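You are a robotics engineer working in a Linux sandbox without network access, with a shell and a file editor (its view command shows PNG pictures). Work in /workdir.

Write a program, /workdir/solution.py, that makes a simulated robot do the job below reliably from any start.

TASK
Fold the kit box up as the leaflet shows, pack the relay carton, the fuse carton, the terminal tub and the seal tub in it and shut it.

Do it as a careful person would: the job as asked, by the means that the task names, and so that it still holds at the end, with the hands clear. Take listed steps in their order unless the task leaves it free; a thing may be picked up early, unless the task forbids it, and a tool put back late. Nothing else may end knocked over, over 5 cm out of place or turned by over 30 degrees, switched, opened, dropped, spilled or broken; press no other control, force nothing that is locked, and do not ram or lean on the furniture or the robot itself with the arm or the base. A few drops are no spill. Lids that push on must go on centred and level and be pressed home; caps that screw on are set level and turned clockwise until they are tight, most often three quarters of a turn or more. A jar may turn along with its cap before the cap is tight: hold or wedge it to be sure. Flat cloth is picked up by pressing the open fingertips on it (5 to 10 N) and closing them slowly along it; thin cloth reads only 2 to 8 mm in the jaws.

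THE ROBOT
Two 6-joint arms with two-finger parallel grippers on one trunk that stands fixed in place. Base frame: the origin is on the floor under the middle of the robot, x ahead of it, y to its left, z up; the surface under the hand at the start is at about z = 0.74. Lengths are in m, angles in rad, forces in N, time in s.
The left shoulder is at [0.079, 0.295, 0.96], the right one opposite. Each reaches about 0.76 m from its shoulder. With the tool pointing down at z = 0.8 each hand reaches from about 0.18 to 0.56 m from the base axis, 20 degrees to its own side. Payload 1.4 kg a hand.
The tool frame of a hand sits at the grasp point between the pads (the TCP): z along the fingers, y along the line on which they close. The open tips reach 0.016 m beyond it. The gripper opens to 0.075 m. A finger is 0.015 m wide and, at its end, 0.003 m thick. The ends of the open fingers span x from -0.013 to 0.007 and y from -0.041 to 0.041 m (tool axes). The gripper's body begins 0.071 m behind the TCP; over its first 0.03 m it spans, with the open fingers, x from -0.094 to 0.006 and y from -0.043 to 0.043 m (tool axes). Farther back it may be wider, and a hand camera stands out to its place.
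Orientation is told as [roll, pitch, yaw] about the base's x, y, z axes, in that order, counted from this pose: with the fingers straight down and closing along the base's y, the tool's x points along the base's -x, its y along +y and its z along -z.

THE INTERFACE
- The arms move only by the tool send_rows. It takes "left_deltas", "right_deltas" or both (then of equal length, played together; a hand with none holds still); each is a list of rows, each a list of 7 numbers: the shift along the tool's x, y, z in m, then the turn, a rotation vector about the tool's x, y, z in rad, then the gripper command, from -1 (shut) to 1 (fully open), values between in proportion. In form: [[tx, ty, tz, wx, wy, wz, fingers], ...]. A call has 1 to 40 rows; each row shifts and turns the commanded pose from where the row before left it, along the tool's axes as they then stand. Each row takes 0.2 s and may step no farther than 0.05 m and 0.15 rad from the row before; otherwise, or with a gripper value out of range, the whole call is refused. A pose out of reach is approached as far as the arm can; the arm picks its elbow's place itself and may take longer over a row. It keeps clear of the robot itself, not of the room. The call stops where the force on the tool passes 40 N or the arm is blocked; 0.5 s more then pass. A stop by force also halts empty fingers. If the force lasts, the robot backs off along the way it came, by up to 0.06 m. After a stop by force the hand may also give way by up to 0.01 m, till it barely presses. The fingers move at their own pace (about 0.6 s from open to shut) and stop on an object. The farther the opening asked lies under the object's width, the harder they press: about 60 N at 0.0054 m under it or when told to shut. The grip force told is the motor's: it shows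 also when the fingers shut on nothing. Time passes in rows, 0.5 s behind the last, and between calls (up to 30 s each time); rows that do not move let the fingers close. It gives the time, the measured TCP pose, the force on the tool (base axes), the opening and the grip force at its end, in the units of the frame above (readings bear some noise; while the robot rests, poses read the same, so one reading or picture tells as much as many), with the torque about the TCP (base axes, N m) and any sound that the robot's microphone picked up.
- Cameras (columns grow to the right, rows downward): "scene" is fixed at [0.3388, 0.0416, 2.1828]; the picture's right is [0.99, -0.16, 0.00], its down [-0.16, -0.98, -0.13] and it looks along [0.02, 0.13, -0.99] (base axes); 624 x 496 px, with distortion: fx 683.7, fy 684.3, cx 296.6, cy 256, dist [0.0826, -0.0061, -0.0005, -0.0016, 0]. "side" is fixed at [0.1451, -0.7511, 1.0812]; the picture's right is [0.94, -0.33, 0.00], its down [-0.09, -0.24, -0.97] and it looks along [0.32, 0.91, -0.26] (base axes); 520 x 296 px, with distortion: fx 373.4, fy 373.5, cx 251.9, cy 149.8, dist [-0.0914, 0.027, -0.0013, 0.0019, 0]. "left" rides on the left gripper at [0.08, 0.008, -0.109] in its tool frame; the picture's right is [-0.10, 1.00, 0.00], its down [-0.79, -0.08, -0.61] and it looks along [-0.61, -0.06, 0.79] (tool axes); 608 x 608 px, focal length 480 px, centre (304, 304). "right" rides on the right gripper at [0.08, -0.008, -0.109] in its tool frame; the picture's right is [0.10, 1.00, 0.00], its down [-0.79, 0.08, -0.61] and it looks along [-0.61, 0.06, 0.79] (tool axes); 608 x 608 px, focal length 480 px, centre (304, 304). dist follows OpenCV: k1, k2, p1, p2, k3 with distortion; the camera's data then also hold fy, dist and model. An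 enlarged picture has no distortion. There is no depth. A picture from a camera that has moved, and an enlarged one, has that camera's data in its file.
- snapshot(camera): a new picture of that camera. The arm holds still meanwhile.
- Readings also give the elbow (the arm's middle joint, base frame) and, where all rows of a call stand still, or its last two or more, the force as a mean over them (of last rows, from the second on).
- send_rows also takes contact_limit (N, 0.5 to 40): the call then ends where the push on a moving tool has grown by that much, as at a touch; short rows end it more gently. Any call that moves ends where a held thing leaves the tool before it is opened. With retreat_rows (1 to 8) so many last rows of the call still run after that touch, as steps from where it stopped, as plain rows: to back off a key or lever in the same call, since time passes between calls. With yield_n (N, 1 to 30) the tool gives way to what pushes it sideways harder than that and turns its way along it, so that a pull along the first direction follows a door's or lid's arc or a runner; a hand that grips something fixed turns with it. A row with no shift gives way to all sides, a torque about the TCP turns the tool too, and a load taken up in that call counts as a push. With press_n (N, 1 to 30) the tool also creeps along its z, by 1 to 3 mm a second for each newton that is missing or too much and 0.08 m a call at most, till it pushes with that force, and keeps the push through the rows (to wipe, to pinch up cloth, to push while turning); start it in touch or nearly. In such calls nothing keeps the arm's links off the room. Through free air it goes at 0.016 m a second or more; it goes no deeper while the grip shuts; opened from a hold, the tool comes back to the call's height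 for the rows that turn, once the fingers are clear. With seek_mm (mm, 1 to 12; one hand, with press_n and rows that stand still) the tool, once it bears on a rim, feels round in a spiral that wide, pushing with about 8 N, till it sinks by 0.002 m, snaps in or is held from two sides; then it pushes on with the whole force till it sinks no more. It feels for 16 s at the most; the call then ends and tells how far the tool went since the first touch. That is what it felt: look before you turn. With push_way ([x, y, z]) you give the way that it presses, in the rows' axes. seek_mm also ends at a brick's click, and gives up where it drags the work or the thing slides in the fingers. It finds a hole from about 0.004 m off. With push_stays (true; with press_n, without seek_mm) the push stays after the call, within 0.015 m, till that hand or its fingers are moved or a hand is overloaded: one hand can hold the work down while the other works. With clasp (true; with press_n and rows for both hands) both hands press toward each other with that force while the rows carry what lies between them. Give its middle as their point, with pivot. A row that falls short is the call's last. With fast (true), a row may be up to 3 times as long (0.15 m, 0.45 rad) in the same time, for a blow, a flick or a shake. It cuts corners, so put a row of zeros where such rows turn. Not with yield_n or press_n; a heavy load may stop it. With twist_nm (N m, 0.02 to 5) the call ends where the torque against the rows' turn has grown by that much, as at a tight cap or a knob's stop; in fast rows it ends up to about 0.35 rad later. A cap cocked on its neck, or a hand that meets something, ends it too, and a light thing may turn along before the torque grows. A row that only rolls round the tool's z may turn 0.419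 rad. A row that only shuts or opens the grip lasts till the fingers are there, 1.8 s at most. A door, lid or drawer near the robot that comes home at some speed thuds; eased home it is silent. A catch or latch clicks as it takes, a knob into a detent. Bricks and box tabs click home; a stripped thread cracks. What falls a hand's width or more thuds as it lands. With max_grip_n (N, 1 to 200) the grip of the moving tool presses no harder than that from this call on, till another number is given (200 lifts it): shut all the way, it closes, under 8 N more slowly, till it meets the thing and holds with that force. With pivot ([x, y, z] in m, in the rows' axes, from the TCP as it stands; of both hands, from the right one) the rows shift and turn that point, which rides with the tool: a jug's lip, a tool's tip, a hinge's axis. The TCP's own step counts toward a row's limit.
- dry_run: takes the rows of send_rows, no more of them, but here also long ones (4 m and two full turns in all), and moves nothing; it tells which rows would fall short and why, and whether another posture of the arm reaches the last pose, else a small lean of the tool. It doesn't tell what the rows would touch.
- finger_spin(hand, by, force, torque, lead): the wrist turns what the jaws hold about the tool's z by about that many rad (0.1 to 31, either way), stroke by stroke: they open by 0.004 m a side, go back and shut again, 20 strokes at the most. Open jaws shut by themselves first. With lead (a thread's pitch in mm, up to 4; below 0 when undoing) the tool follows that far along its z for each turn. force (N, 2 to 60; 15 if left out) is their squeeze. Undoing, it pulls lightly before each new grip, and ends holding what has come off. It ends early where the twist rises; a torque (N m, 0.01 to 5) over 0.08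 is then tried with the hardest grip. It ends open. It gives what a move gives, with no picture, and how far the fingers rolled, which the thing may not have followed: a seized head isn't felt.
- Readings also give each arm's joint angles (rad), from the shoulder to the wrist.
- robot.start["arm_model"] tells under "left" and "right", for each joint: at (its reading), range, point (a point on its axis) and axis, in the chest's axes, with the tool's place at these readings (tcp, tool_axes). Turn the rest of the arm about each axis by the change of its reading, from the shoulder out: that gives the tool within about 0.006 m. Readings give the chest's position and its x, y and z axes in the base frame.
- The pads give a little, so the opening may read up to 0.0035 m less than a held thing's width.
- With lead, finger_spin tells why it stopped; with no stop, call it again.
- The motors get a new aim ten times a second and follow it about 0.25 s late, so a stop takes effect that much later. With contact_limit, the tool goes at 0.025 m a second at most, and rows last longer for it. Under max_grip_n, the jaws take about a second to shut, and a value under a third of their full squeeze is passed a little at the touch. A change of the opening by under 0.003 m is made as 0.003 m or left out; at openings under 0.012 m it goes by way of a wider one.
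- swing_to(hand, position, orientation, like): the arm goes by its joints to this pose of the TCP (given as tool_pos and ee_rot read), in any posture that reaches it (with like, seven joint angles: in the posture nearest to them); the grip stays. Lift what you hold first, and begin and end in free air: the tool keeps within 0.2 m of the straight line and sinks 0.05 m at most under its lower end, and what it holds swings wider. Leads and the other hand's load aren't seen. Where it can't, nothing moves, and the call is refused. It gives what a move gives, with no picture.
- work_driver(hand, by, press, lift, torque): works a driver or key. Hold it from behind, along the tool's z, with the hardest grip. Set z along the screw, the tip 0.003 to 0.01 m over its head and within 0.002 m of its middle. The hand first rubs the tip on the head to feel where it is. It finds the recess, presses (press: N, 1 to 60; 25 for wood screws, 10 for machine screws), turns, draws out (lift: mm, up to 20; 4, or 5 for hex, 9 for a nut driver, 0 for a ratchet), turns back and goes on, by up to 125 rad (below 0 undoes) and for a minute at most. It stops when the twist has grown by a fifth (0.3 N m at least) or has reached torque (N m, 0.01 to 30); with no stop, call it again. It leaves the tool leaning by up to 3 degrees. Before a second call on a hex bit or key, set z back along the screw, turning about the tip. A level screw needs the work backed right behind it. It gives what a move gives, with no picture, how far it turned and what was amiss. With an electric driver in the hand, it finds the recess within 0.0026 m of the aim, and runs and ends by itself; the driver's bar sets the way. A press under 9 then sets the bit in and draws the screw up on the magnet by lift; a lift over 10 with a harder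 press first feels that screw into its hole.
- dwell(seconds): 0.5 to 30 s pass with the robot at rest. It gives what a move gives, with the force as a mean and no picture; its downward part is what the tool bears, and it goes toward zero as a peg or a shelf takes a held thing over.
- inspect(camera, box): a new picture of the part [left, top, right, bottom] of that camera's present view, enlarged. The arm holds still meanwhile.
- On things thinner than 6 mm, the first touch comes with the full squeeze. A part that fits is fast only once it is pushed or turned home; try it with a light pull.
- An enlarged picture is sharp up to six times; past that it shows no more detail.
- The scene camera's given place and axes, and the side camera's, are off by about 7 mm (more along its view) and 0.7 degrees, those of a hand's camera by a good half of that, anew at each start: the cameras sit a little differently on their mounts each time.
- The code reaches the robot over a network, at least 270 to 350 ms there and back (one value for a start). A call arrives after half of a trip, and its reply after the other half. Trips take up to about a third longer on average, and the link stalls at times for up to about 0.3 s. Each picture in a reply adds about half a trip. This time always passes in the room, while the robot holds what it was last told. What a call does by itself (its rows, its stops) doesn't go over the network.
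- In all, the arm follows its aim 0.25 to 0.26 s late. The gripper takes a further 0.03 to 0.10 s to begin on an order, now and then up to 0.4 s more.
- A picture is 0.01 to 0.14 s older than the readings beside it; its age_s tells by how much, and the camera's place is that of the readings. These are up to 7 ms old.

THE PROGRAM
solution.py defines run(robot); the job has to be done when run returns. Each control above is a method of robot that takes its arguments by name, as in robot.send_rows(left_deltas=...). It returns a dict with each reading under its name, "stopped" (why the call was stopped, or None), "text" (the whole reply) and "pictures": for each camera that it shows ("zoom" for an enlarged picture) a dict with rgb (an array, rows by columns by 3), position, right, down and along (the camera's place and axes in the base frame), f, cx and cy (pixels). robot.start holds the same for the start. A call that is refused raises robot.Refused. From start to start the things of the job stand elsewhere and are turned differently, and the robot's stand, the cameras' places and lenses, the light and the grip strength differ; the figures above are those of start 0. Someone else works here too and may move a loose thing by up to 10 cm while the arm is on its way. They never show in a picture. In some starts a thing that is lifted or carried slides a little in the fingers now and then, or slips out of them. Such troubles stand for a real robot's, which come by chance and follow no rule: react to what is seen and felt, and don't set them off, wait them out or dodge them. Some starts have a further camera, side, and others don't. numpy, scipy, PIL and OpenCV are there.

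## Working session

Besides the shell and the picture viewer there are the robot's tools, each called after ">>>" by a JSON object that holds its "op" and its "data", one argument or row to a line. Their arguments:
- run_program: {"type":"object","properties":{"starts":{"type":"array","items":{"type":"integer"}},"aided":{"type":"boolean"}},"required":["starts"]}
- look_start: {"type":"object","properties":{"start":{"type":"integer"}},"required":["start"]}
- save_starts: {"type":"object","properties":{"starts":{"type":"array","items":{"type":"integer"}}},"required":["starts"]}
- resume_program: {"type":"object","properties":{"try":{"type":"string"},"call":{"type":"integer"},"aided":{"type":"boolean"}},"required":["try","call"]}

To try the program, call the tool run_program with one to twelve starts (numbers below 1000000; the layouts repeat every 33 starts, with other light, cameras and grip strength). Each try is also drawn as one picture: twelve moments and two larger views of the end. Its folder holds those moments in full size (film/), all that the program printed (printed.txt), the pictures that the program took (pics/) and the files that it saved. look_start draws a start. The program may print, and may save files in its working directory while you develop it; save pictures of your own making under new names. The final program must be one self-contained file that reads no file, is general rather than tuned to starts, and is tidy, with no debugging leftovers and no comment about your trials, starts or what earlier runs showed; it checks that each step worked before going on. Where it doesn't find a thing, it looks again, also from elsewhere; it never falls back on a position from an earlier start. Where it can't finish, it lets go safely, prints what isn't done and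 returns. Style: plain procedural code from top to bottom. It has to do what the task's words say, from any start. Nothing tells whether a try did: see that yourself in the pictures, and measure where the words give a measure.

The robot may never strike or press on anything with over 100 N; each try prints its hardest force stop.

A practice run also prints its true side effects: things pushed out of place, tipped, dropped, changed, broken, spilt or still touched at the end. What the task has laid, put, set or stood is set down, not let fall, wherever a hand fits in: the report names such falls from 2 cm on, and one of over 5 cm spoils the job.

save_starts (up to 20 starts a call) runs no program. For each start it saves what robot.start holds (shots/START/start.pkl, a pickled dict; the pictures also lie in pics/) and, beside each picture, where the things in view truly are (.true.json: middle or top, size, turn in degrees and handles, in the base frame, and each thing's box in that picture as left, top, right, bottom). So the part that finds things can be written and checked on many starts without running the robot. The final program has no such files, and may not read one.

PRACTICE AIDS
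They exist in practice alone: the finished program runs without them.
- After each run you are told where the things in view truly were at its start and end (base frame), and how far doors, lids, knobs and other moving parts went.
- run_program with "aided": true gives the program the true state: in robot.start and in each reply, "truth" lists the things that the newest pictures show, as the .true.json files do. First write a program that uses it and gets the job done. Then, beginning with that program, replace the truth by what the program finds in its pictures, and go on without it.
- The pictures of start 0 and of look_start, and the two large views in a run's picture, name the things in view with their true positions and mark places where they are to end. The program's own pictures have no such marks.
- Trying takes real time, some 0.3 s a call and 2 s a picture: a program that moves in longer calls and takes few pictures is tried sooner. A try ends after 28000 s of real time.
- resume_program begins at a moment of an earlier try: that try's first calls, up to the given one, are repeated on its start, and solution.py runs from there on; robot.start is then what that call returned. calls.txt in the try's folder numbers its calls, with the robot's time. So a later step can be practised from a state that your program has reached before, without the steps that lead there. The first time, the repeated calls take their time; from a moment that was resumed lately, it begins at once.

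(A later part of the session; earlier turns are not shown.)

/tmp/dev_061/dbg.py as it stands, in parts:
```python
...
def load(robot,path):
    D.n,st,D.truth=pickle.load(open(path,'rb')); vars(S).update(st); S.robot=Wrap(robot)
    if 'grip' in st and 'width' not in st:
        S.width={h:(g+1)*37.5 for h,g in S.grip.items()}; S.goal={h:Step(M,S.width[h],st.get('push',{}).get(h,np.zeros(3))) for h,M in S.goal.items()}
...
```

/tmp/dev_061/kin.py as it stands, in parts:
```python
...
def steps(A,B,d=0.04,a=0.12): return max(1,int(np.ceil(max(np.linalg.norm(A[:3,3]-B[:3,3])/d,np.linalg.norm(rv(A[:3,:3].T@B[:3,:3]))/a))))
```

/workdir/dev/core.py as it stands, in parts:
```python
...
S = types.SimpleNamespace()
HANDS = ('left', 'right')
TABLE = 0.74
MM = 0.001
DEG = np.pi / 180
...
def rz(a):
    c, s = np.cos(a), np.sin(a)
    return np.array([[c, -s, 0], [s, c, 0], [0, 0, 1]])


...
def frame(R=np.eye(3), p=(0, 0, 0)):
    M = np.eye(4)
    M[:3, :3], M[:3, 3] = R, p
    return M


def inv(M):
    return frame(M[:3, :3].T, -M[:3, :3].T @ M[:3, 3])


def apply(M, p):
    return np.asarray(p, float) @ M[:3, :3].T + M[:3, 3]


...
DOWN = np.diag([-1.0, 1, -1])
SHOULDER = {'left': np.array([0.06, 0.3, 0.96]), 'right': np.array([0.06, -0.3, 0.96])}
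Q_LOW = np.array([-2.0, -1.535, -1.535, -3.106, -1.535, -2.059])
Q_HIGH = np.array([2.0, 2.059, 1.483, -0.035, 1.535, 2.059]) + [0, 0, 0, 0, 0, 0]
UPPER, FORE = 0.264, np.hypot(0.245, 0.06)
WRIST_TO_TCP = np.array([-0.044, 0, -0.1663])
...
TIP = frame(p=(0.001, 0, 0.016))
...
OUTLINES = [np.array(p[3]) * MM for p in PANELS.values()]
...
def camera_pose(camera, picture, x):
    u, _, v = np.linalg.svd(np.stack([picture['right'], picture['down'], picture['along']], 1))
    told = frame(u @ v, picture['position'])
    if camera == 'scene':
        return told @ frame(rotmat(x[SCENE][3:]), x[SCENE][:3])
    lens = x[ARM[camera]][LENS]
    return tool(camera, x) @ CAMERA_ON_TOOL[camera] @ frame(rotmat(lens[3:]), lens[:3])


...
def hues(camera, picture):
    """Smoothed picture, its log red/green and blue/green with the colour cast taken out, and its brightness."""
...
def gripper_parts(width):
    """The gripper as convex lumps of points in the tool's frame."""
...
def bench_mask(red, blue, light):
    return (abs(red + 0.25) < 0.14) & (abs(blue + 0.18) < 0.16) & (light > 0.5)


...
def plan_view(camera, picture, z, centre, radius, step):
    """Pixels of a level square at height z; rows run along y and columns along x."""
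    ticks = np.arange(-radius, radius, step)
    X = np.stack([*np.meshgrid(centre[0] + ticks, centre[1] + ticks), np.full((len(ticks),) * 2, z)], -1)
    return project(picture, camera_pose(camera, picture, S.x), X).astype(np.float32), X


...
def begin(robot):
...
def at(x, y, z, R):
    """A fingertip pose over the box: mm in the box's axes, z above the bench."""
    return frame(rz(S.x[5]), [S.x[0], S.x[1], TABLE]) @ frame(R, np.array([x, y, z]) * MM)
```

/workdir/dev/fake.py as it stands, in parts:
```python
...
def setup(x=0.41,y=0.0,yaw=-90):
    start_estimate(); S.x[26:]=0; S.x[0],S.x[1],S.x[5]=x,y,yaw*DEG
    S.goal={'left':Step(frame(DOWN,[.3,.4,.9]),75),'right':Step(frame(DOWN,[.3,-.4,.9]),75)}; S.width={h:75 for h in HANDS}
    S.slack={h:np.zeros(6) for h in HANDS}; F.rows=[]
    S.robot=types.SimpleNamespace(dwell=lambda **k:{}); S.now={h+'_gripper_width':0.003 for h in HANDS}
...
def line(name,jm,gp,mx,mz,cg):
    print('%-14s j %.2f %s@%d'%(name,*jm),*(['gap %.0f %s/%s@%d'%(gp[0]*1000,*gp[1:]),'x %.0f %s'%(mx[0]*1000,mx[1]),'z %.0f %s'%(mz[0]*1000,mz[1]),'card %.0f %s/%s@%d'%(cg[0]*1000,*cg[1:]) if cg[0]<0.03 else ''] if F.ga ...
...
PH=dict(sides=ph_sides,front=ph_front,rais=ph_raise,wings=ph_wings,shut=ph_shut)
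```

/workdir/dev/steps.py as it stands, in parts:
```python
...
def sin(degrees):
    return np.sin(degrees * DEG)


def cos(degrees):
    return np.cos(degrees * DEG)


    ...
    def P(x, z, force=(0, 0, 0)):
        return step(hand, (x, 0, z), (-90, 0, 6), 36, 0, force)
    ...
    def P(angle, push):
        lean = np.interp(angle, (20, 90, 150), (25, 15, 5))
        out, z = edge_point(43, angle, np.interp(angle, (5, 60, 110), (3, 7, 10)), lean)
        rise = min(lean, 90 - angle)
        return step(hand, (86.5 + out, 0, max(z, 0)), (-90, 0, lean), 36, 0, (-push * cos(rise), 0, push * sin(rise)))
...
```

```bash
cd /workdir; cat dev/fake.py dev/clash.py tools/reh.py tools/posemap.py tools/surveytest.py tools/last.sh; nproc; free -g
```

```text
"""offline rehearsal: replaces follow/look by geometric checks"""
import sys,core,clash
from core import *
np.set_printoptions(precision=0,suppress=True,linewidth=190)
F=types.SimpleNamespace(rows=[],verbose=True,gaps=True,ignore=set())
def setup(x=0.41,y=0.0,yaw=-90):
    start_estimate(); S.x[26:]=0; S.x[0],S.x[1],S.x[5]=x,y,yaw*DEG
    S.goal={'left':Step(frame(DOWN,[.3,.4,.9]),75),'right':Step(frame(DOWN,[.3,-.4,.9]),75)}; S.width={h:75 for h in HANDS}
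    S.slack={h:np.zeros(6) for h in HANDS}; F.rows=[]
    S.robot=types.SimpleNamespace(dwell=lambda **k:{}); S.now={h+'_gripper_width':0.003 for h in HANDS}
def card_gap(A,N,skip=(),r=None):
    r=np.where(np.isin(N,('fore','wrist','nose')),0.032,0)
    Fr=panel_frames(box_pose(),S.x[FOLDS]); best=(9,'','')
    for i,o in enumerate(OUTLINES):
        if NAMES[i] in skip or (abs(Fr[i][2,2])>0.999 and apply(Fr[i],[*o[0],0])[2]<TABLE+.005): continue
        L=apply(inv(Fr[i]),A); k=np.nonzero((abs(L[:,2])<0.05)&(L[:,:2]>o.min(0)-.05).all(1)&(L[:,:2]<o.max(0)+.05).all(1))[0]
        if not len(k): continue
        L=L[k]; d=np.where(within(o,L[:,:2]),abs(L[:,2]),cKDTree(RIM_POINT[RIM_PANEL==i]).query(L)[0])-CARD/2-r[k]; j=d.argmin(); best=min(best,(d[j],N[k[j]],NAMES[i]))
    return best
def follow(paths,speed=0,turn=0,rest=1,**o):
    n=max(map(len,paths.values())); jm=(9,);gp=(9,);mx=(9,);mz=(9,);cg=(9,'','',0)
    for k in range(n):
        new={h:p[min(k,len(p)-1)] for h,p in paths.items()}
        far=max(apart(S.goal[h].pose,v.pose)[0] for h,v in new.items())
        for s in ((0.33,.66,1) if far>0.04 else (1,)):
            M={h:between(S.goal[h].pose,new[h].pose,s) if h in new else S.goal[h].pose for h in HANDS}; q={h:ik(h,M[h]@inv(TIP)) for h in HANDS}
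            W={h:S.goal[h].width+s*(new[h].width-S.goal[h].width) if h in new else S.goal[h].width for h in HANDS}
            for h in new:
                bad=apart(fk(h,q[h]),M[h]@inv(TIP))[0]; qq=q[h]+push_torques(h,q[h],new[h].force)/STIFFNESS
                m=np.minimum(qq-Q_LOW,Q_HIGH-qq); m[2]=min(m[2],qq[2]+1.33-0.25); jm=min(jm,(m.min()-bad*10,h[0]+str(m.argmin()+1),k))
                if F.gaps:
                    A,N,r=clash.arm(h,q[h],W[h]); i=(A[:,0]-r+9*(A[:,2]-r>0.885)).argmin(); mx=min(mx,(A[i,0]-r[i],N[i]))
                    i=(A[:,2]+9*(N=='finger')).argmin(); mz=min(mz,(A[i,2]-TABLE,N[i]))
                    cg=min(cg,(*card_gap(A,N,F.ignore),k))
            if F.gaps:
                gp=min(gp,(*clash.gap(q['left'],W['left'],q['right'],W['right']),k))
                f={h:S.goal[h].force+s*(new.get(h,S.goal[h]).force-S.goal[h].force) for h in HANDS}
                if max(np.linalg.norm(v) for v in f.values())>1:
                    c={h:q[h]+push_torques(h,q[h],f[h])/STIFFNESS for h in HANDS}; g=clash.gap(c['left'],W['left'],c['right'],W['right']); gp=min(gp,(g[0],'CMD '+g[1],g[2],k))
        for h in new: S.goal[h]=new[h]
    name=sys._getframe(1).f_code.co_name; F.rows.append((name,jm,gp,mx,mz,cg))
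    if F.verbose: line(name+' '+'+'.join(h[0] for h in paths),jm,gp,mx,mz,cg)
def line(name,jm,gp,mx,mz,cg):
    print('%-14s j %.2f %s@%d'%(name,*jm),*(['gap %.0f %s/%s@%d'%(gp[0]*1000,*gp[1:]),'x %.0f %s'%(mx[0]*1000,mx[1]),'z %.0f %s'%(mz[0]*1000,mz[1]),'card %.0f %s/%s@%d'%(cg[0]*1000,*cg[1:]) if cg[0]<0.03 else ''] if F.gaps else []))
def summary():
    out={}
    for name,*r in F.rows: out[name]=[min(a,b) for a,b in zip(r,out.get(name,r))]
    for name,r in out.items(): line(name,*r)
def folds(**k):
    for n,a in k.items(): expect(n,a,1)
def ears(): folds(rside=72,lside=72,rfe=82,lfe=82,rbe=82,lbe=82)
def tray(): folds(rside=90,lside=90,rfe=90,lfe=90,rbe=82,lbe=82,front=90,top=90,inner=90)
core.follow=follow; core.look=lambda *a,**k:True; core.settle=lambda *a,**k:0; core.tip=lambda h:S.goal[h].pose; core.note=lambda r:None
def set_grip(h,w,**k): S.goal[h]=S.goal[h]._replace(width=w)
core.set_grip=set_grip
core.trace=lambda t:None
import steps
from steps import *
def clear(h,st,skip=()):
    q=ik(h,st.pose@inv(TIP)); A,N,r=clash.arm(h,q,st.width); return card_gap(A,N,skip)
def jm(h,st):
    M=st.pose@inv(TIP); q=ik(h,M); m=np.minimum(q-Q_LOW,Q_HIGH-q); m[2]=min(m[2],q[2]+1.33-0.25); return m.min()-10*apart(fk(h,q),M)[0],m.argmin()+1
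def low(h,st):
    q=ik(h,st.pose@inv(TIP)); A,N,r=clash.arm(h,q,st.width); return (A[:,2]+9*(N=='finger')).min()-TABLE,(A[:,0]-r+9*(A[:,2]-r>0.885)).min()
core.report=lambda *a:None
steps.reached=lambda h:(inv(at(0,0,0,np.eye(3)))@S.goal[h].pose)[:3,3]/MM*[SIGN[h],1,1]
def ph_sides(): walls_and_ears()
def ph_front():
    folds(rside=87,lside=87,rfe=88,lfe=88,rbe=88,lbe=88); stand_by('right'); stand_by('left'); F.rows=[]
    hold_floor('left',33,14,18,stance2(-45,33,-6)); prise_front('right'); roll_front('right'); lock_front('right')
def ph_raise(): tray(); stand_by('right'); stand_by('left'); F.rows=[]; raise_lid(S.x[0],S.x[1],S.x[5]/DEG)
def ph_wings():
    tray(); folds(back=48,lid=20); S.goal['left']=step('left',(32,-12,3),stance2(20,26,14)); S.goal['right']=step('right',(170,100,100),stance2(-90,52,12)); fold_wings_and_flap()
def ph_shut():
    tray(); folds(back=43,lid=18,rwing=92,lwing=92,flap=70); stand_by('right'); stand_by('left'); F.rows=[]; shut_lid()
PH=dict(sides=ph_sides,front=ph_front,rais=ph_raise,wings=ph_wings,shut=ph_shut)
"""offline clearance model (dev only)"""
from core import *
from scipy.spatial import ConvexHull
from functools import lru_cache
def fill(part,step=0.006):
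    h=ConvexHull(part,qhull_options='QJ'); out=[]
    for t in part[h.simplices]:
        n=int(max(np.linalg.norm(t-np.roll(t,1,0),axis=1))/step)+1
        a,b=np.meshgrid(np.arange(n+1),np.arange(n+1)); k=a+b<=n
        out.append(t[0]+np.outer(a[k]/n,t[1]-t[0])+np.outer(b[k]/n,t[2]-t[0]))
    P=np.vstack(out); return P[np.unique((P/step*1.5).round(),axis=0,return_index=True)[1]]
def lump(xs,ys,zs): return np.array([(x,y,z) for x in xs for y in ys for z in zs],float)*MM
@lru_cache(None)
def cloud(w):
    parts=gripper_parts(w*MM)[3:]
    P=[fill(p,0.003) for p in parts]; names=['finger']*len(P)
    for n,p in (('body',lump((-100,6),(-43,43),(-68,-92))),('motor',lump((-73,-15),(-29,29),(-92,-200))),('stalk',lump((-15,70),(-8,8),(-120,-135))),('cam',lump((68,102),(-18,18),(-103,-138)))):
        P.append(fill(p)); names.append(n)
    return np.vstack(P),np.concatenate([[n]*len(p) for n,p in zip(names,P)])
def arm(h,q,w):
    M,pts,ax=links(h,q); P,N=cloud(round(w)); P=apply(M,P)
    s=np.linspace(0,1,25)[:,None]
    rods=np.vstack([pts[2]+s*(pts[3]-pts[2]),pts[3]+s[::3]*(pts[4]-pts[3]),pts[4]-s[::3]*ax[4]*0.068])
    return np.vstack([P,rods]),np.r_[N,['fore']*25,['wrist']*9,['nose']*9],np.r_[np.zeros(len(P)),[0.035]*25,[0.035]*18]
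def gap(qL,wL,qR,wR):
    A,NA,rA=arm('left',qL,wL); B,NB,rB=arm('right',qR,wR); best=(9,)
    for k in (rB==0,rB>0):
        d,i=cKDTree(B[k]).query(A); d=d-rA-rB[k][i]-0.012*(rA>0)-0.012*(rB[k][i]>0); j=d.argmin(); best=min(best,(d[j],NA[j],NB[k][i[j]]))
    return best
import sys; sys.path.insert(0,'/workdir/dev')
from fake import *
setup(*map(float,sys.argv[2:5])); F.verbose=len(sys.argv)>5
exec(sys.argv[1])
if not F.verbose: summary()
import sys; sys.path.insert(0,'/workdir/dev')
from fake import *
F.verbose=False; F.gaps=False
for ph in sys.argv[1].split(','):
  print(ph)
  for yaw in (-80,-90,-100):
    for y in (0,-0.06,-0.12):
        row=[]
        for x in (0.36,0.39,0.42,0.45,0.48):
            setup(x,y,yaw); PH[ph](); m=min((r[1][0],r[1][1],r[0]) for r in F.rows); row.append('%5.2f %s %-7s'%(m[0],m[1],m[2][:7]))
        print(yaw,'%5.2f'%y,*row)
import sys; sys.path.insert(0,'/workdir/dev')
from survey import *
import pickle,json
tiles=[]
for s in range(33):
    st=pickle.load(open(f'shots/{s}/start.pkl','rb')); begin(types.SimpleNamespace(start=st)); p=st['pictures']['scene']; survey(p)
    u,X=plan_view('scene',p,TABLE,(0.55,0.15),0.5,0.004); im=cv2.remap(p['rgb'][:,:,::-1],u,None,cv2.INTER_LINEAR)
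    px=lambda x,y:(int((x-0.05)/.004),int((y+0.35)/.004))
    cv2.line(im,px(S.edge,-.35),px(S.edge,.65),(0,0,255))
    for f in S.foot: cv2.circle(im,px(*f[:2]),1,(255,0,0))
    k=np.hypot(S.foot[:,0]-.4,S.foot[:,1]+.2).argmin()
    im=im.transpose(1,0,2)[::-1,::-1].copy(); cv2.putText(im,'%d e%.0f (%.0f %.0f)'%(s,S.edge*1000,*S.foot[k,:2]*1000),(2,245),0,.5,(0,255,255)); tiles.append(im)
    print('%d: e%.0f (%.0f %.0f)'%(s,S.edge*1000,*S.foot[k,:2]*1000),end='; ')
tiles+=[tiles[0]*0]*2
cv2.imwrite('view/a.jpg',np.vstack([np.hstack(tiles[i:i+7]) for i in range(0,35,7)]))
#!/bin/bash
d=$(ls -d /workdir/runs/* | tail -1); echo $d; sed -E "s/  */ /g; s/\[ /[/g; s/ \]/]/g; s/\.( |\])/\1/g; s/(${2:-zzz})=[-0-9~\/?]+ ?//g" $d/log.txt | cut -c1-${1:-200}
2
               total        used        free      shared  buff/cache   available
Mem:               3           0           3           0           0           3
Swap:              0           0           0
```

```bash
cd /workdir
python3 - <<'E'
import json
for s in (0,14):
    d=json.load(open(f'shots/{s}/pics/'+[f for f in __import__('os').listdir(f'shots/{s}/pics') if 'scene' in f and 'true' in f][0]))
    print(type(d)); 
    for t in (d if isinstance(d,list) else d.get('things',d)):
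        if 'kit box ' not in t['name']: print(t)
E
cat tools/plans.py
```

```text
<class 'dict'>
{'name': 'kit box', 'centre': [0.438, 0.017, 0.741], 'size': [0.173, 0.133, 0.003], 'yaw': -58.0, 'tilt': 0, 'foot_top_z': [0.74, 0.743], 'box': [294, 304, 397, 406]}
{'name': 'relay carton', 'centre': [0.48, 0.281, 0.755], 'size': [0.046, 0.034, 0.03], 'yaw': 88.0, 'tilt': 0, 'foot_top_z': [0.74, 0.77], 'box': [334, 217, 353, 235]}
{'name': 'fuse carton', 'centre': [0.291, 0.241, 0.75], 'size': [0.055, 0.032, 0.02], 'yaw': 20.0, 'tilt': 0, 'foot_top_z': [0.74, 0.76], 'box': [243, 257, 273, 276]}
{'name': 'terminal tub', 'centre': [0.332, -0.215, 0.753], 'size': [0.04, 0.04, 0.026], 'yaw': -144.0, 'tilt': 0, 'foot_top_z': [0.74, 0.766]}
{'name': 'seal tub', 'centre': [0.605, -0.096, 0.751], 'size': [0.036, 0.036, 0.022], 'yaw': 133.0, 'tilt': 0, 'foot_top_z': [0.74, 0.762], 'box': [427, 390, 446, 408]}
<class 'dict'>
{'name': 'kit box', 'centre': [0.354, -0.181, 0.741], 'size': [0.173, 0.133, 0.003], 'yaw': -135.0, 'tilt': 0, 'foot_top_z': [0.74, 0.743], 'box': [173, 256, 280, 348]}
{'name': 'relay carton', 'centre': [0.291, 0.042, 0.755], 'size': [0.046, 0.034, 0.03], 'yaw': -63.0, 'tilt': 0, 'foot_top_z': [0.74, 0.77], 'box': [307, 221, 329, 241]}
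{'name': 'fuse carton', 'centre': [0.31, 0.263, 0.75], 'size': [0.055, 0.032, 0.02], 'yaw': 76.0, 'tilt': 0, 'foot_top_z': [0.74, 0.76], 'box': [400, 180, 431, 202]}
{'name': 'terminal tub', 'centre': [0.287, -0.4, 0.753], 'size': [0.04, 0.04, 0.026], 'yaw': 173.0, 'tilt': 0, 'foot_top_z': [0.74, 0.766]}
{'name': 'seal tub', 'centre': [0.253, -0.337, 0.751], 'size': [0.036, 0.036, 0.022], 'yaw': -109.0, 'tilt': 0, 'foot_top_z': [0.74, 0.762], 'box': [122, 277, 144, 297]}
import sys,glob,pickle,json; sys.path.insert(0,'/workdir/dev')
from core import *
class R: pass
ims=[]
for s in range(33):
    r=R(); r.start=pickle.load(open(f'shots/{s}/start.pkl','rb')); begin(r)
    p=r.start['pictures']['scene']
    u,X=plan_view('scene',p,TABLE,(0.5,0),0.65,0.004)
    im=cv2.remap(p['rgb'][:,:,::-1].copy(),u,None,cv2.INTER_LINEAR)  # rows y, cols x
    _,red,blue,light=hues('scene',p)
    g=cv2.remap((((red<-0.13)&(red>-0.42)&(abs(blue+.17)<.2)&(light>0.6))*1.0).astype(np.float32),u,None,cv2.INTER_LINEAR)>0.5
    g=cv2.morphologyEx(g.astype(np.uint8),cv2.MORPH_OPEN,np.ones((3,3)))
    n,lab,st,_=cv2.connectedComponentsWithStats(g); g=np.isin(lab,1+np.nonzero(st[1:,4]>1500)[0])
    ys,xs=np.nonzero(g); rect=cv2.minAreaRect(X[ys,xs,:2].astype(np.float32)); c=cv2.boxPoints(rect)
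    c=c[np.argsort(c[:,0])][:2]; ang=np.degrees(np.arctan((c[1,0]-c[0,0])/(c[1,1]-c[0,1]))); x0=c[0,0]-c[0,1]*np.tan(np.radians(ang))
    T=json.load(open(f'shots/{s}/pics/000_scene.true.json'))['things']; b=[t for t in T if t['name']=='kit box']
    print(s,'edge x0 %.3f ang %.0f'%(x0,ang),'y %.2f %.2f'%tuple(sorted(c[:,1])),b and (b[0]['centre'][:2],b[0]['yaw']))
    im=np.ascontiguousarray(im.transpose(1,0,2)[::-1,::-1][45:255])
    cv2.putText(im,str(s),(3,14),0,.5,(0,255,255),1); cv2.drawMarker(im,(162,int((1.15-0.4)/.004)-45),(0,0,255),0,8)
    ims.append(im)
while len(ims)%5: ims.append(ims[0]*0)
cv2.imwrite('view/plans.png',np.vstack([np.hstack(ims[i:i+5]) for i in range(0,len(ims),5)]))
```

```bash
cd /workdir; cat > tools/plan2.py <<'E'
import sys; sys.path.insert(0,'/workdir/dev')
from core import *
import pickle,json
tiles=[]
for s in map(int,sys.argv[1:]):
    st=pickle.load(open(f'shots/{s}/start.pkl','rb')); begin(types.SimpleNamespace(start=st)); p=st['pictures']['scene']
    u,X=plan_view('scene',p,TABLE,(0.55,0.05),0.62,0.0032); im=cv2.remap(p['rgb'][:,:,::-1],u,None,cv2.INTER_LINEAR)
    im=im.transpose(1,0,2)[::-1,::-1].copy(); cv2.putText(im,'%d c(%.2f %.2f %.2f)'%(s,*p['position']),(2,380),0,.5,(0,255,255)); tiles.append(im)
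while len(tiles)%4: tiles.append(tiles[0]*0)
cv2.imwrite('view/a.jpg',np.vstack([np.hstack(tiles[i:i+4]) for i in range(0,len(tiles),4)]))
E
python3 tools/plan2.py 14 7 15 11 22 30 1 6 9 13 18 26
```

```text
(no output)
```

View /workdir/view/a.jpg

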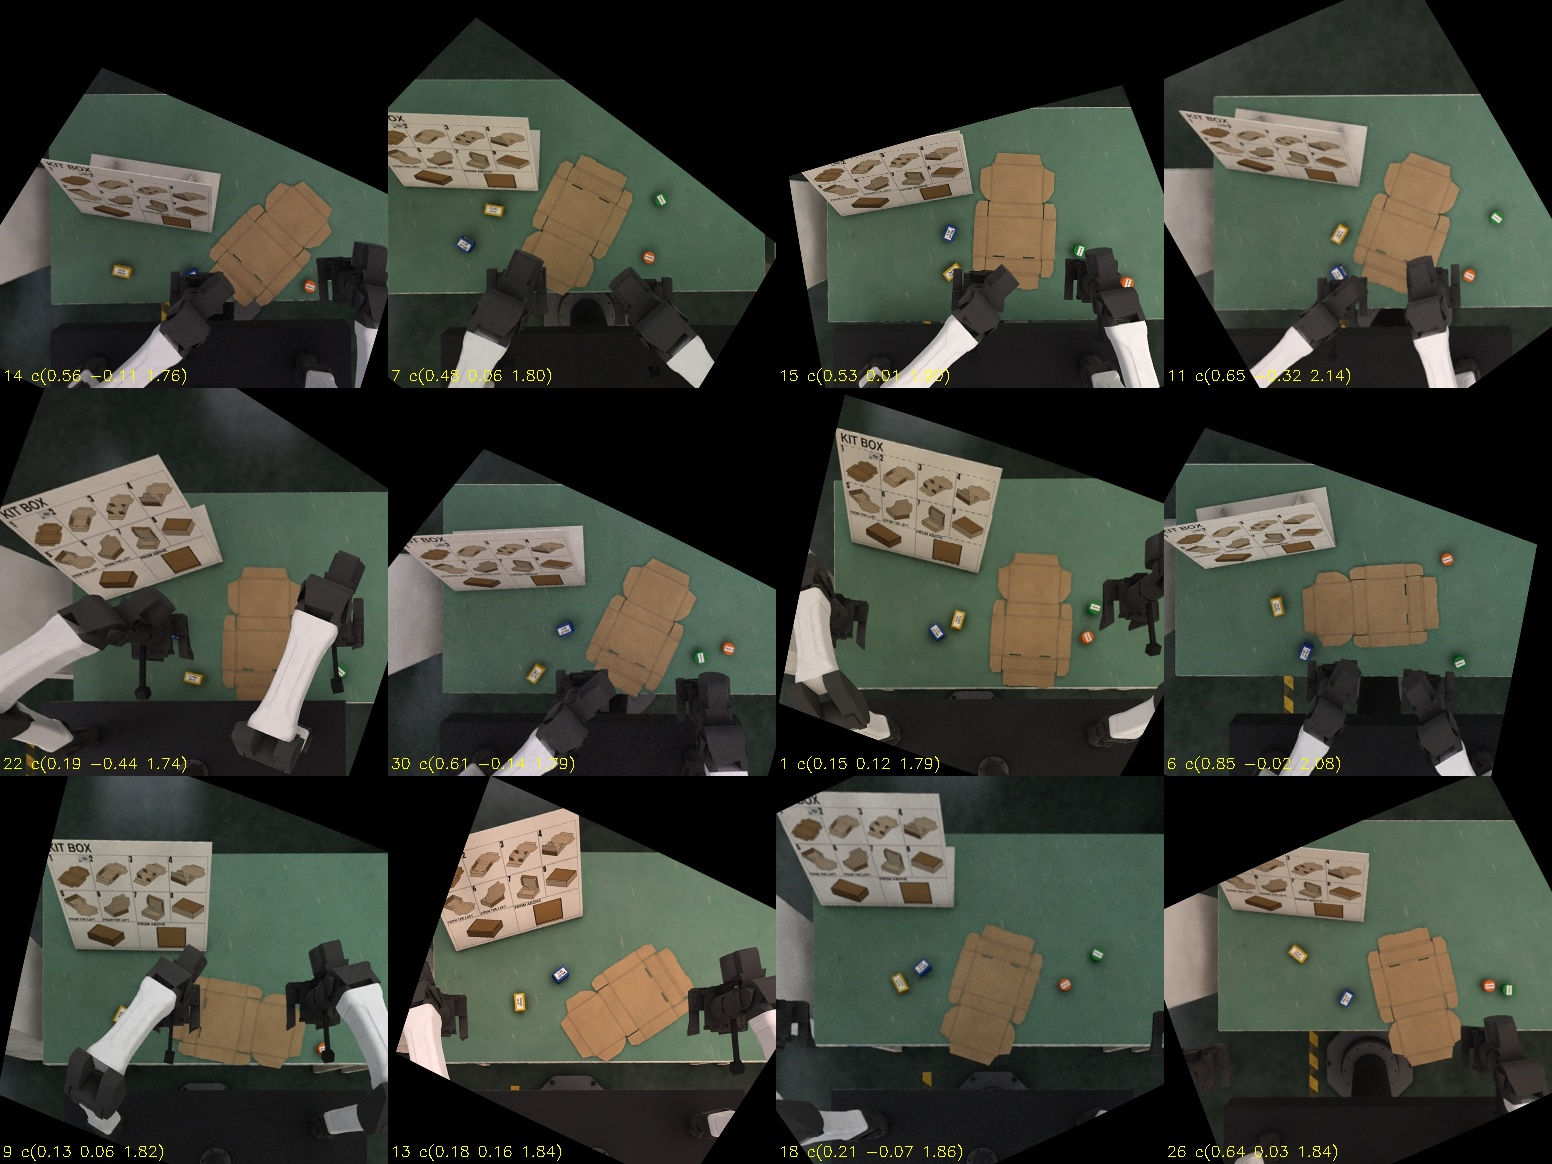

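```bash
cd /workdir; cat > dev/survey.py <<'E'
import core
from core import *


def survey(picture):
    """Find the bench's front edge and the foot of the leaflet's stand."""
    step = 0.004
    _, red, blue, light = hues('scene', picture)
    u, X = plan_view('scene', picture, TABLE, (0.45, 0), 0.5, step)

    def plan(mask):
        return cv2.remap(mask.astype(np.float32), u, None, cv2.INTER_LINEAR) > 0.5
    share = plan(bench_mask(red, blue, light) & (light > 0.65)).mean(0)
    rise = np.convolve(np.minimum(share, 0.6 * share.max()), [1] * 10 + [-1] * 10, 'same') * (X[0, :, 0] < 0.45)
    S.edge = X[0, rise.argmax(), 0] - step / 2
    pale = plan((abs(red - 0.05) < 0.14) & (blue > -0.25) & (light > 1.0)) & (X[..., 0] > 0.38) & (X[..., 1] < 0.45)
    pale = cv2.morphologyEx(pale.astype(np.uint8), cv2.MORPH_CLOSE, np.ones((3, 3)))
    count, labels, stats, _ = cv2.connectedComponentsWithStats(cv2.morphologyEx(pale, cv2.MORPH_OPEN, np.ones((2, 2))))
    S.stand = frame(p=(9, 0, TABLE))
    if count > 1 and stats[1:, cv2.CC_STAT_AREA].max() > 400:
        board = X[labels == 1 + stats[1:, cv2.CC_STAT_AREA].argmax()]
        turns = np.arange(-40, 41) * DEG
        depths = [board @ rz(turn)[:, 0] for turn in turns]
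        R = rz(turns[np.argmax([(depth < depth.min() + 0.012).sum() for depth in depths])])
        behind, along = (board @ R)[:, :2].T
        S.stand = frame(R, R @ [behind.min(), along[behind < behind.min() + 0.035].min(), TABLE])


def stand_gap(points):
    """How far points are from the leaflet's stand, whose board leans back from its foot."""
    behind, along, up = np.moveaxis(apply(inv(S.stand), points), -1, 0)
    return np.hypot(np.maximum(-along, 0), np.maximum(0.45 * up - 0.89 * behind, 0)).min()
E
cat > tools/surveytest.py <<'E'
import sys; sys.path.insert(0,'/workdir/dev')
from survey import *
import pickle,json
tiles=[];out={}
for s in range(33):
    st=pickle.load(open(f'shots/{s}/start.pkl','rb')); begin(types.SimpleNamespace(start=st)); p=st['pictures']['scene']; survey(p)
    u,X=plan_view('scene',p,TABLE,(0.55,0.15),0.45,0.004); im=cv2.remap(p['rgb'][:,:,::-1],u,None,cv2.INTER_LINEAR)
    px=lambda v:(int((v[0]-0.1)/.004),int((v[1]+0.3)/.004))
    cv2.line(im,px((S.edge,-.35)),px((S.edge,.65)),(0,0,255))
    for e in ((0.15,0,0),(0,0.42,0)): cv2.line(im,px(S.stand[:3,3]),px(apply(S.stand,e)),(255,0,0))
    im=im.transpose(1,0,2)[::-1,::-1].copy(); cv2.putText(im,'%d e%.0f (%.0f %.0f)'%(s,S.edge*1000,*S.stand[:2,3]*1000),(2,220),0,.5,(0,255,255)); tiles.append(im)
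    things={t['name']:t for t in json.load(open(f'shots/{s}/pics/000_scene.true.json'))['things']}
    for c in ('left','right','side'):
        try:
            for t in json.load(open(f'shots/{s}/pics/000_{c}.true.json'))['things']: things.setdefault(t['name'],t)
        except FileNotFoundError: pass
    out[s]=dict(edge=S.edge,stand=S.stand,things=things,hands={h:S.aim[h] for h in HANDS})
pickle.dump(out,open('view/layouts.pkl','wb'))
tiles+=[tiles[0]*0]*2
cv2.imwrite('view/a.jpg',np.vstack([np.hstack(tiles[i:i+7]) for i in range(0,35,7)]))
E
python3 tools/surveytest.py
```

```text
(no output)
```

View /workdir/view/a.jpg

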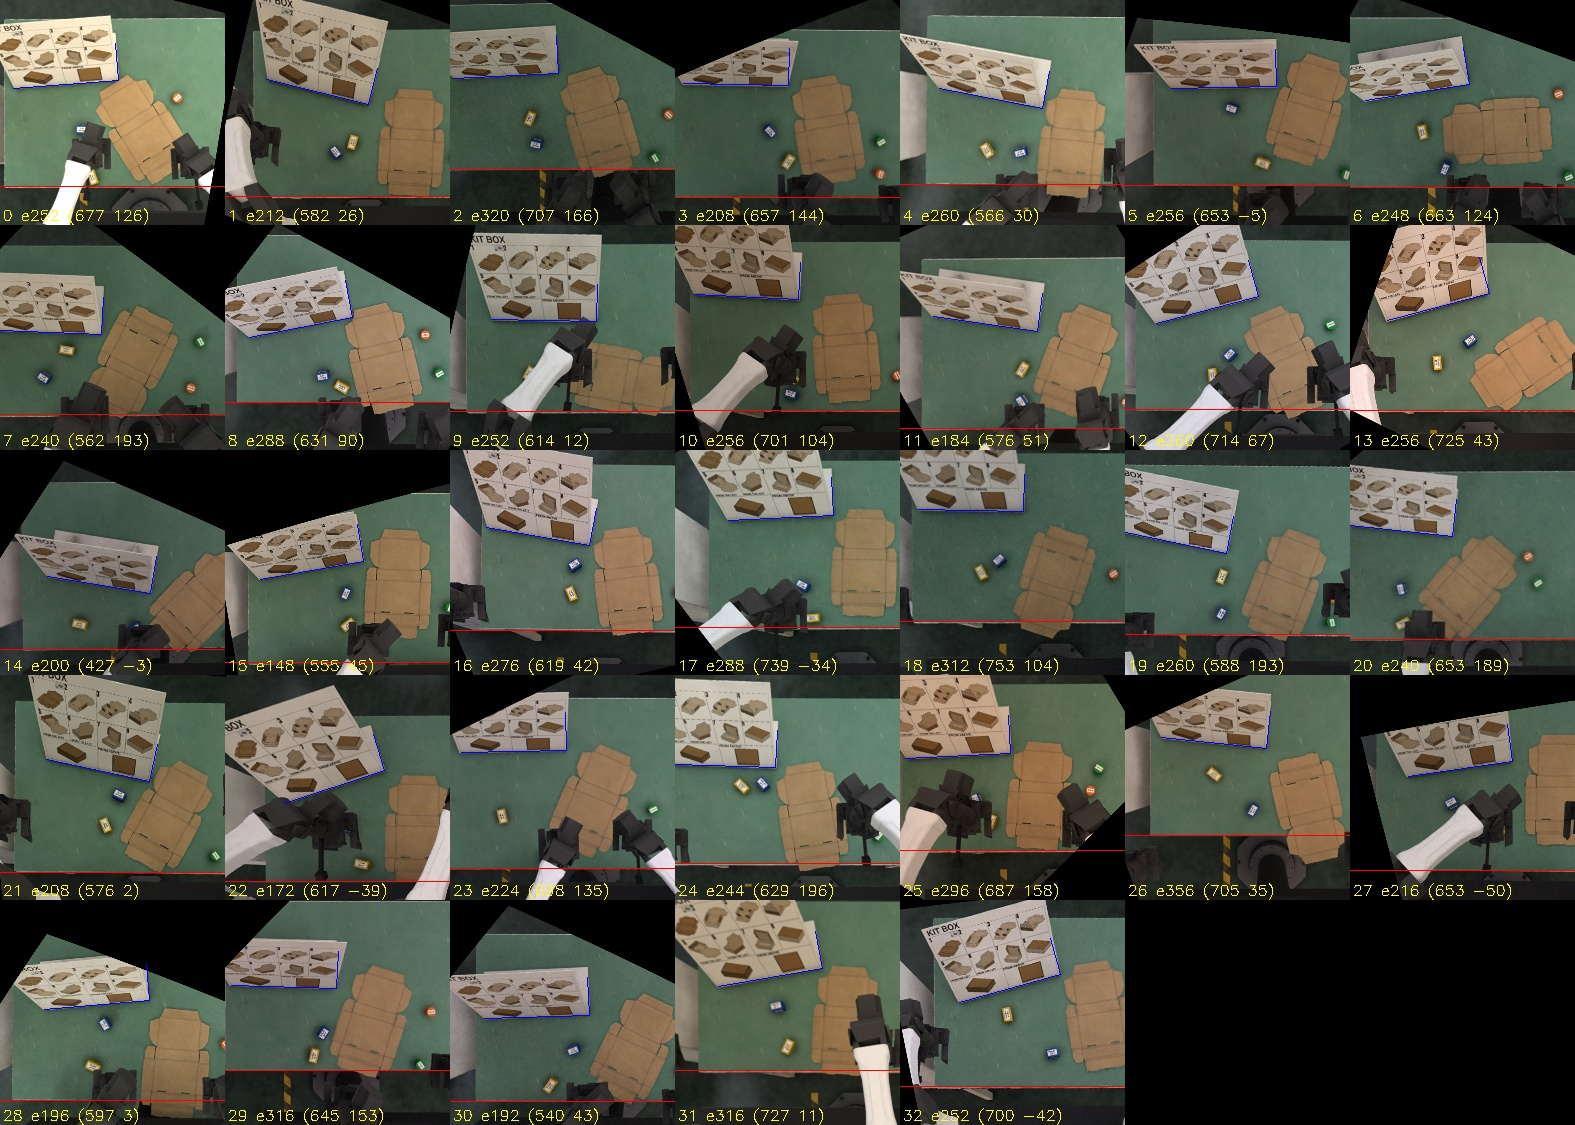

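```bash
cd /workdir; cat > tools/record.py <<'E'
"""record every step of each phase in box axes"""
import sys; sys.path.insert(0,'/workdir/dev')
import fake
from fake import *
import pickle
REC={}
def record(ph):
    rows=[]
    def f(paths,*a,**k):
        name=sys._getframe(1).f_code.co_name
        for h,p in paths.items():
            for s in p:
                B=at(0,0,0,np.eye(3)); rows.append((name,h,inv(B)@s.pose,s.width,B[:3,:3].T@s.force)); S.goal[h]=s
    steps.follow=f; setup(0.4,0,-90); PH[ph]()
    return [r for r in rows if r[0] not in('lift_hand',) and abs(r[2][0,3])<0.3]
for ph in PH: REC[ph]=record(ph); print(ph,len(REC[ph]))
pickle.dump(REC,open('view/rec.pkl','wb'))
E
python3 tools/record.py
cat > tools/fitpose.py <<'E'
import sys; sys.path.insert(0,'/workdir/dev')
from core import *
import pickle
REC=pickle.load(open('view/rec.pkl','rb')); LAY=pickle.load(open('view/layouts.pkl','rb'))
def vik(hand,M):
    R6=M[...,:3,:3]@DOWN; w=M[...,:3,3]-R6@WRIST_TO_TCP-SHOULDER[hand]; q1=np.arctan2(w[...,1],w[...,0]); c,s=np.cos(q1)[...,None],np.sin(q1)[...,None]
    L0=c*R6[...,0,:]+s*R6[...,1,:]; L1=-s*R6[...,0,:]+c*R6[...,1,:]; L2=R6[...,2,:]
    pitch,side,roll=np.arctan2(L0[...,2],L2[...,2]),np.arcsin(np.clip(L1[...,2],-1,1)),-np.arctan2(L1[...,0],L1[...,1])
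    x,z=np.hypot(w[...,0],w[...,1])-0.02+0.074*np.sin(pitch),w[...,2]+0.074*np.cos(pitch); d=np.hypot(x,z)
    q2=np.arctan2(x,z)-np.arccos(np.clip((UPPER**2+d*d-FORE**2)/(2*UPPER*d),-1,1)); el=np.arccos(np.clip((UPPER**2+FORE**2-d*d)/(2*UPPER*FORE),-1,1))
    q3=np.pi-el-np.arctan2(0.245,0.06); q=np.stack([q1,q2,q3,pitch-q2-q3,side,roll],-1)
    m=np.minimum(q-Q_LOW,Q_HIGH-q); m[...,2]=np.minimum(m[...,2],q3+1.08-20*np.maximum(d-UPPER-FORE,0)); return m
def parts(w): return np.vstack(gripper_parts(w*MM))
CLOUD={ph:np.vstack([apply(M@inv(TIP),parts(w)) for n,h,M,w,f in rows]) for ph,rows in REC.items()}
def B(x,y,yaw): return frame(rz(yaw*DEG),[x,y,TABLE])
def room(ph,x,y,yaw,full=False):
    best=(9,)
    for h in HANDS:
        rows=[r for r in REC[ph] if r[1]==h]; m=vik(h,B(x,y,yaw)@np.array([r[2] for r in rows])@inv(TIP)); i,j=np.unravel_index(m.argmin(),m.shape); best=min(best,(m[i,j],h[0]+str(j+1),rows[i][0]))
    return best if full else best[0]
def gap(stand,P):
    behind,along,up=apply(inv(stand),P).T; a,b=-along,0.45*up-0.89*behind
    return np.where((a<0)&(b<0),np.maximum(a,b),np.hypot(np.maximum(a,0),np.maximum(b,0))).min()
FLAT=np.vstack([np.c_[o,np.zeros(len(o))] for o in OUTLINES])
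def body(P): return np.hypot(np.maximum(P[:,0]-0.16,0),np.maximum(P[:,2]-0.87,0)).min()
if __name__=='__main__':
    grid=[(x,y,yaw) for x in np.arange(0.31,0.48,0.01) for y in np.arange(-0.2,0.07,0.02) for yaw in range(-125,-79,5)]
    R={ph:np.array([room(ph,*g) for g in grid]) for ph in REC}; BD={ph:np.array([body(apply(B(*g),CLOUD[ph])) for g in grid]) for ph in REC}
    pickle.dump((grid,R,BD),open('view/grid.pkl','wb'))
    for ph in REC:
        k=np.minimum(R[ph],10*BD[ph]).argmax(); print(ph,np.round(grid[k],2),'%.2f'%R[ph][k],'%.3f'%BD[ph][k])
    for s,L in LAY.items():
        out=[]
        for name,phs,flat in (('sides',['sides'],1),('front',['front'],1),('s+f',['sides','front'],1),('raise',['rais'],1),('wings+shut',['wings','shut'],0)):
            r=np.min([np.minimum(R[p],10*BD[p]) for p in phs],0); best=(-9,(0,0,0))
            for k in np.argsort(-r):
                if r[k]<best[0]: break
                x,y,yaw=grid[k]; T=B(x,y,yaw)
                g=min(gap(L['stand'],apply(T,CLOUD[p])) for p in phs); gf=gap(L['stand'],apply(T,FLAT)) if flat else 1
                e=apply(T,[[-87,-66,0],[87,-66,0]]*np.array(MM))[:,0].min()-L['edge']
                best=max(best,(min(r[k],10*g,10*gf+0.05,10*e+(0.1 if flat else 0.2)),grid[k]))
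            out.append('%s %.2f (%.2f %.2f %d)'%(name,best[0],*best[1]))
        print(s,*out)
E
time python3 tools/fitpose.py
```

```text
sides 143
front 50
rais 30
wings 87
shut 36
sides [  0.4  -0.  -90. ] 0.35 0.042
front [ 4.6e-01  2.0e-02 -9.0e+01] 0.49 0.050
rais [ 3.7e-01  4.0e-02 -9.5e+01] 0.69 0.092
wings [ 3.6e-01  2.0e-02 -9.0e+01] 0.36 0.074
shut [ 4.1e-01  6.0e-02 -9.5e+01] 0.58 0.064
0 sides 0.35 (0.40 -0.00 -90) front 0.40 (0.45 -0.04 -90) s+f 0.27 (0.44 -0.00 -90) raise 0.66 (0.39 -0.00 -95) wings+shut 0.35 (0.38 -0.02 -95)
1 sides 0.21 (0.39 -0.08 -100) front 0.13 (0.43 -0.14 -85) s+f 0.00 (0.41 -0.06 -105) raise 0.54 (0.33 -0.12 -95) wings+shut 0.35 (0.38 -0.02 -95)
2 sides 0.33 (0.41 -0.00 -90) front 0.48 (0.46 0.02 -90) s+f 0.27 (0.44 -0.00 -90) raise 0.47 (0.43 0.06 -95) wings+shut 0.27 (0.40 -0.04 -95)
3 sides 0.35 (0.40 -0.00 -90) front 0.44 (0.46 -0.04 -85) s+f 0.27 (0.44 -0.00 -90) raise 0.68 (0.36 0.02 -95) wings+shut 0.35 (0.38 -0.02 -95)
4 sides 0.21 (0.39 -0.08 -100) front 0.13 (0.43 -0.14 -85) s+f 0.03 (0.42 -0.08 -95) raise 0.45 (0.38 -0.10 -100) wings+shut 0.35 (0.38 -0.02 -95)
5 sides 0.26 (0.40 -0.08 -100) front 0.16 (0.43 -0.12 -85) s+f 0.09 (0.42 -0.08 -95) raise 0.50 (0.37 -0.10 -95) wings+shut 0.35 (0.38 -0.02 -95)
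6 sides 0.35 (0.40 -0.00 -90) front 0.40 (0.45 -0.04 -90) s+f 0.22 (0.44 -0.02 -90) raise 0.65 (0.38 -0.02 -95) wings+shut 0.35 (0.38 -0.02 -95)
7 sides 0.35 (0.40 -0.00 -90) front 0.49 (0.46 0.02 -90) s+f 0.22 (0.44 -0.02 -90) raise 0.67 (0.38 0.02 -95) wings+shut 0.35 (0.38 -0.02 -95)
8 sides 0.32 (0.40 -0.04 -95) front 0.35 (0.45 -0.08 -85) s+f 0.21 (0.44 -0.04 -95) raise 0.51 (0.41 -0.04 -100) wings+shut 0.35 (0.38 -0.02 -95)
9 sides 0.21 (0.39 -0.10 -100) front 0.13 (0.43 -0.14 -85) s+f 0.00 (0.41 -0.06 -105) raise 0.45 (0.36 -0.12 -90) wings+shut 0.35 (0.38 -0.02 -95)
10 sides 0.35 (0.40 -0.00 -90) front 0.42 (0.46 -0.04 -85) s+f 0.27 (0.44 -0.00 -90) raise 0.66 (0.39 -0.00 -95) wings+shut 0.35 (0.38 -0.02 -95)
11 sides 0.24 (0.39 -0.08 -95) front 0.21 (0.44 -0.12 -85) s+f 0.09 (0.42 -0.08 -95) raise 0.57 (0.34 -0.10 -95) wings+shut 0.35 (0.38 -0.02 -95)
12 sides 0.35 (0.40 -0.00 -90) front 0.40 (0.45 -0.04 -90) s+f 0.22 (0.44 -0.02 -90) raise 0.63 (0.38 -0.02 -90) wings+shut 0.35 (0.38 -0.02 -95)
13 sides 0.35 (0.40 -0.00 -90) front 0.35 (0.45 -0.08 -85) s+f 0.21 (0.44 -0.04 -95) raise 0.64 (0.38 -0.00 -90) wings+shut 0.35 (0.38 -0.02 -95)
14 sides 0.00 (0.31 -0.16 -105) front 0.01 (0.42 -0.18 -80) s+f 0.00 (0.31 -0.16 -105) raise 0.43 (0.32 -0.16 -95) wings+shut 0.12 (0.36 -0.02 -85)
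15 sides 0.19 (0.39 -0.08 -95) front 0.25 (0.44 -0.10 -85) s+f 0.02 (0.42 -0.08 -90) raise 0.54 (0.33 -0.12 -95) wings+shut 0.31 (0.38 0.04 -90)
16 sides 0.26 (0.40 -0.08 -100) front 0.21 (0.44 -0.12 -85) s+f 0.09 (0.42 -0.08 -95) raise 0.45 (0.40 -0.06 -105) wings+shut 0.35 (0.38 -0.02 -95)
17 sides 0.35 (0.40 -0.00 -90) front 0.33 (0.45 -0.06 -80) s+f 0.27 (0.44 -0.00 -90) raise 0.56 (0.40 0.04 -90) wings+shut 0.35 (0.38 -0.02 -95)
18 sides 0.33 (0.41 -0.00 -90) front 0.45 (0.46 -0.00 -90) s+f 0.27 (0.44 -0.00 -90) raise 0.54 (0.43 0.02 -95) wings+shut 0.28 (0.40 -0.04 -95)
19 sides 0.35 (0.40 -0.00 -90) front 0.45 (0.46 -0.00 -90) s+f 0.24 (0.44 -0.00 -90) raise 0.66 (0.39 -0.00 -95) wings+shut 0.35 (0.38 -0.02 -95)
20 sides 0.35 (0.40 -0.00 -90) front 0.49 (0.46 0.02 -90) s+f 0.27 (0.44 -0.00 -90) raise 0.67 (0.37 0.04 -90) wings+shut 0.35 (0.38 -0.02 -95)
21 sides 0.19 (0.39 -0.10 -100) front 0.07 (0.42 -0.14 -90) s+f 0.00 (0.40 -0.08 -105) raise 0.49 (0.34 -0.12 -100) wings+shut 0.35 (0.38 -0.02 -95)
22 sides 0.11 (0.38 -0.12 -100) front 0.03 (0.42 -0.16 -80) s+f 0.00 (0.39 -0.12 -95) raise 0.49 (0.33 -0.14 -95) wings+shut 0.32 (0.38 -0.04 -95)
23 sides 0.35 (0.40 -0.00 -90) front 0.44 (0.46 -0.02 -85) s+f 0.27 (0.44 -0.00 -90) raise 0.69 (0.37 0.04 -95) wings+shut 0.35 (0.38 -0.02 -95)
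24 sides 0.35 (0.40 -0.00 -90) front 0.49 (0.46 0.02 -90) s+f 0.27 (0.44 -0.00 -90) raise 0.67 (0.38 0.02 -95) wings+shut 0.35 (0.38 -0.02 -95)
25 sides 0.35 (0.40 -0.00 -90) front 0.45 (0.46 -0.00 -90) s+f 0.27 (0.44 -0.00 -90) raise 0.58 (0.42 -0.00 -95) wings+shut 0.32 (0.39 -0.04 -95)
26 sides 0.21 (0.44 -0.04 -95) front 0.31 (0.45 -0.08 -85) s+f 0.21 (0.44 -0.04 -95) raise 0.24 (0.45 -0.04 -100) wings+shut 0.11 (0.42 -0.02 -95)
27 sides 0.21 (0.39 -0.10 -100) front 0.08 (0.43 -0.16 -80) s+f 0.00 (0.41 -0.06 -100) raise 0.54 (0.33 -0.12 -90) wings+shut 0.35 (0.38 -0.02 -95)
28 sides 0.21 (0.39 -0.10 -100) front 0.13 (0.43 -0.14 -85) s+f 0.00 (0.41 -0.06 -105) raise 0.54 (0.33 -0.12 -90) wings+shut 0.35 (0.38 -0.02 -95)
29 sides 0.33 (0.41 -0.00 -90) front 0.44 (0.46 -0.04 -85) s+f 0.27 (0.44 -0.00 -90) raise 0.51 (0.43 -0.00 -95) wings+shut 0.28 (0.40 -0.04 -95)
30 sides 0.16 (0.38 -0.08 -95) front 0.21 (0.44 -0.12 -85) s+f 0.00 (0.41 -0.08 -90) raise 0.54 (0.33 -0.12 -95) wings+shut 0.35 (0.38 -0.02 -95)
31 sides 0.33 (0.41 -0.00 -90) front 0.30 (0.44 -0.08 -90) s+f 0.21 (0.44 -0.04 -95) raise 0.42 (0.43 -0.04 -100) wings+shut 0.28 (0.40 -0.04 -95)
32 sides 0.26 (0.40 -0.08 -100) front 0.13 (0.43 -0.12 -80) s+f 0.09 (0.42 -0.08 -95) raise 0.54 (0.37 -0.08 -95) wings+shut 0.35 (0.38 -0.02 -95)
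real	0m11.312s
user	0m9.508s
sys	0m2.004s
```

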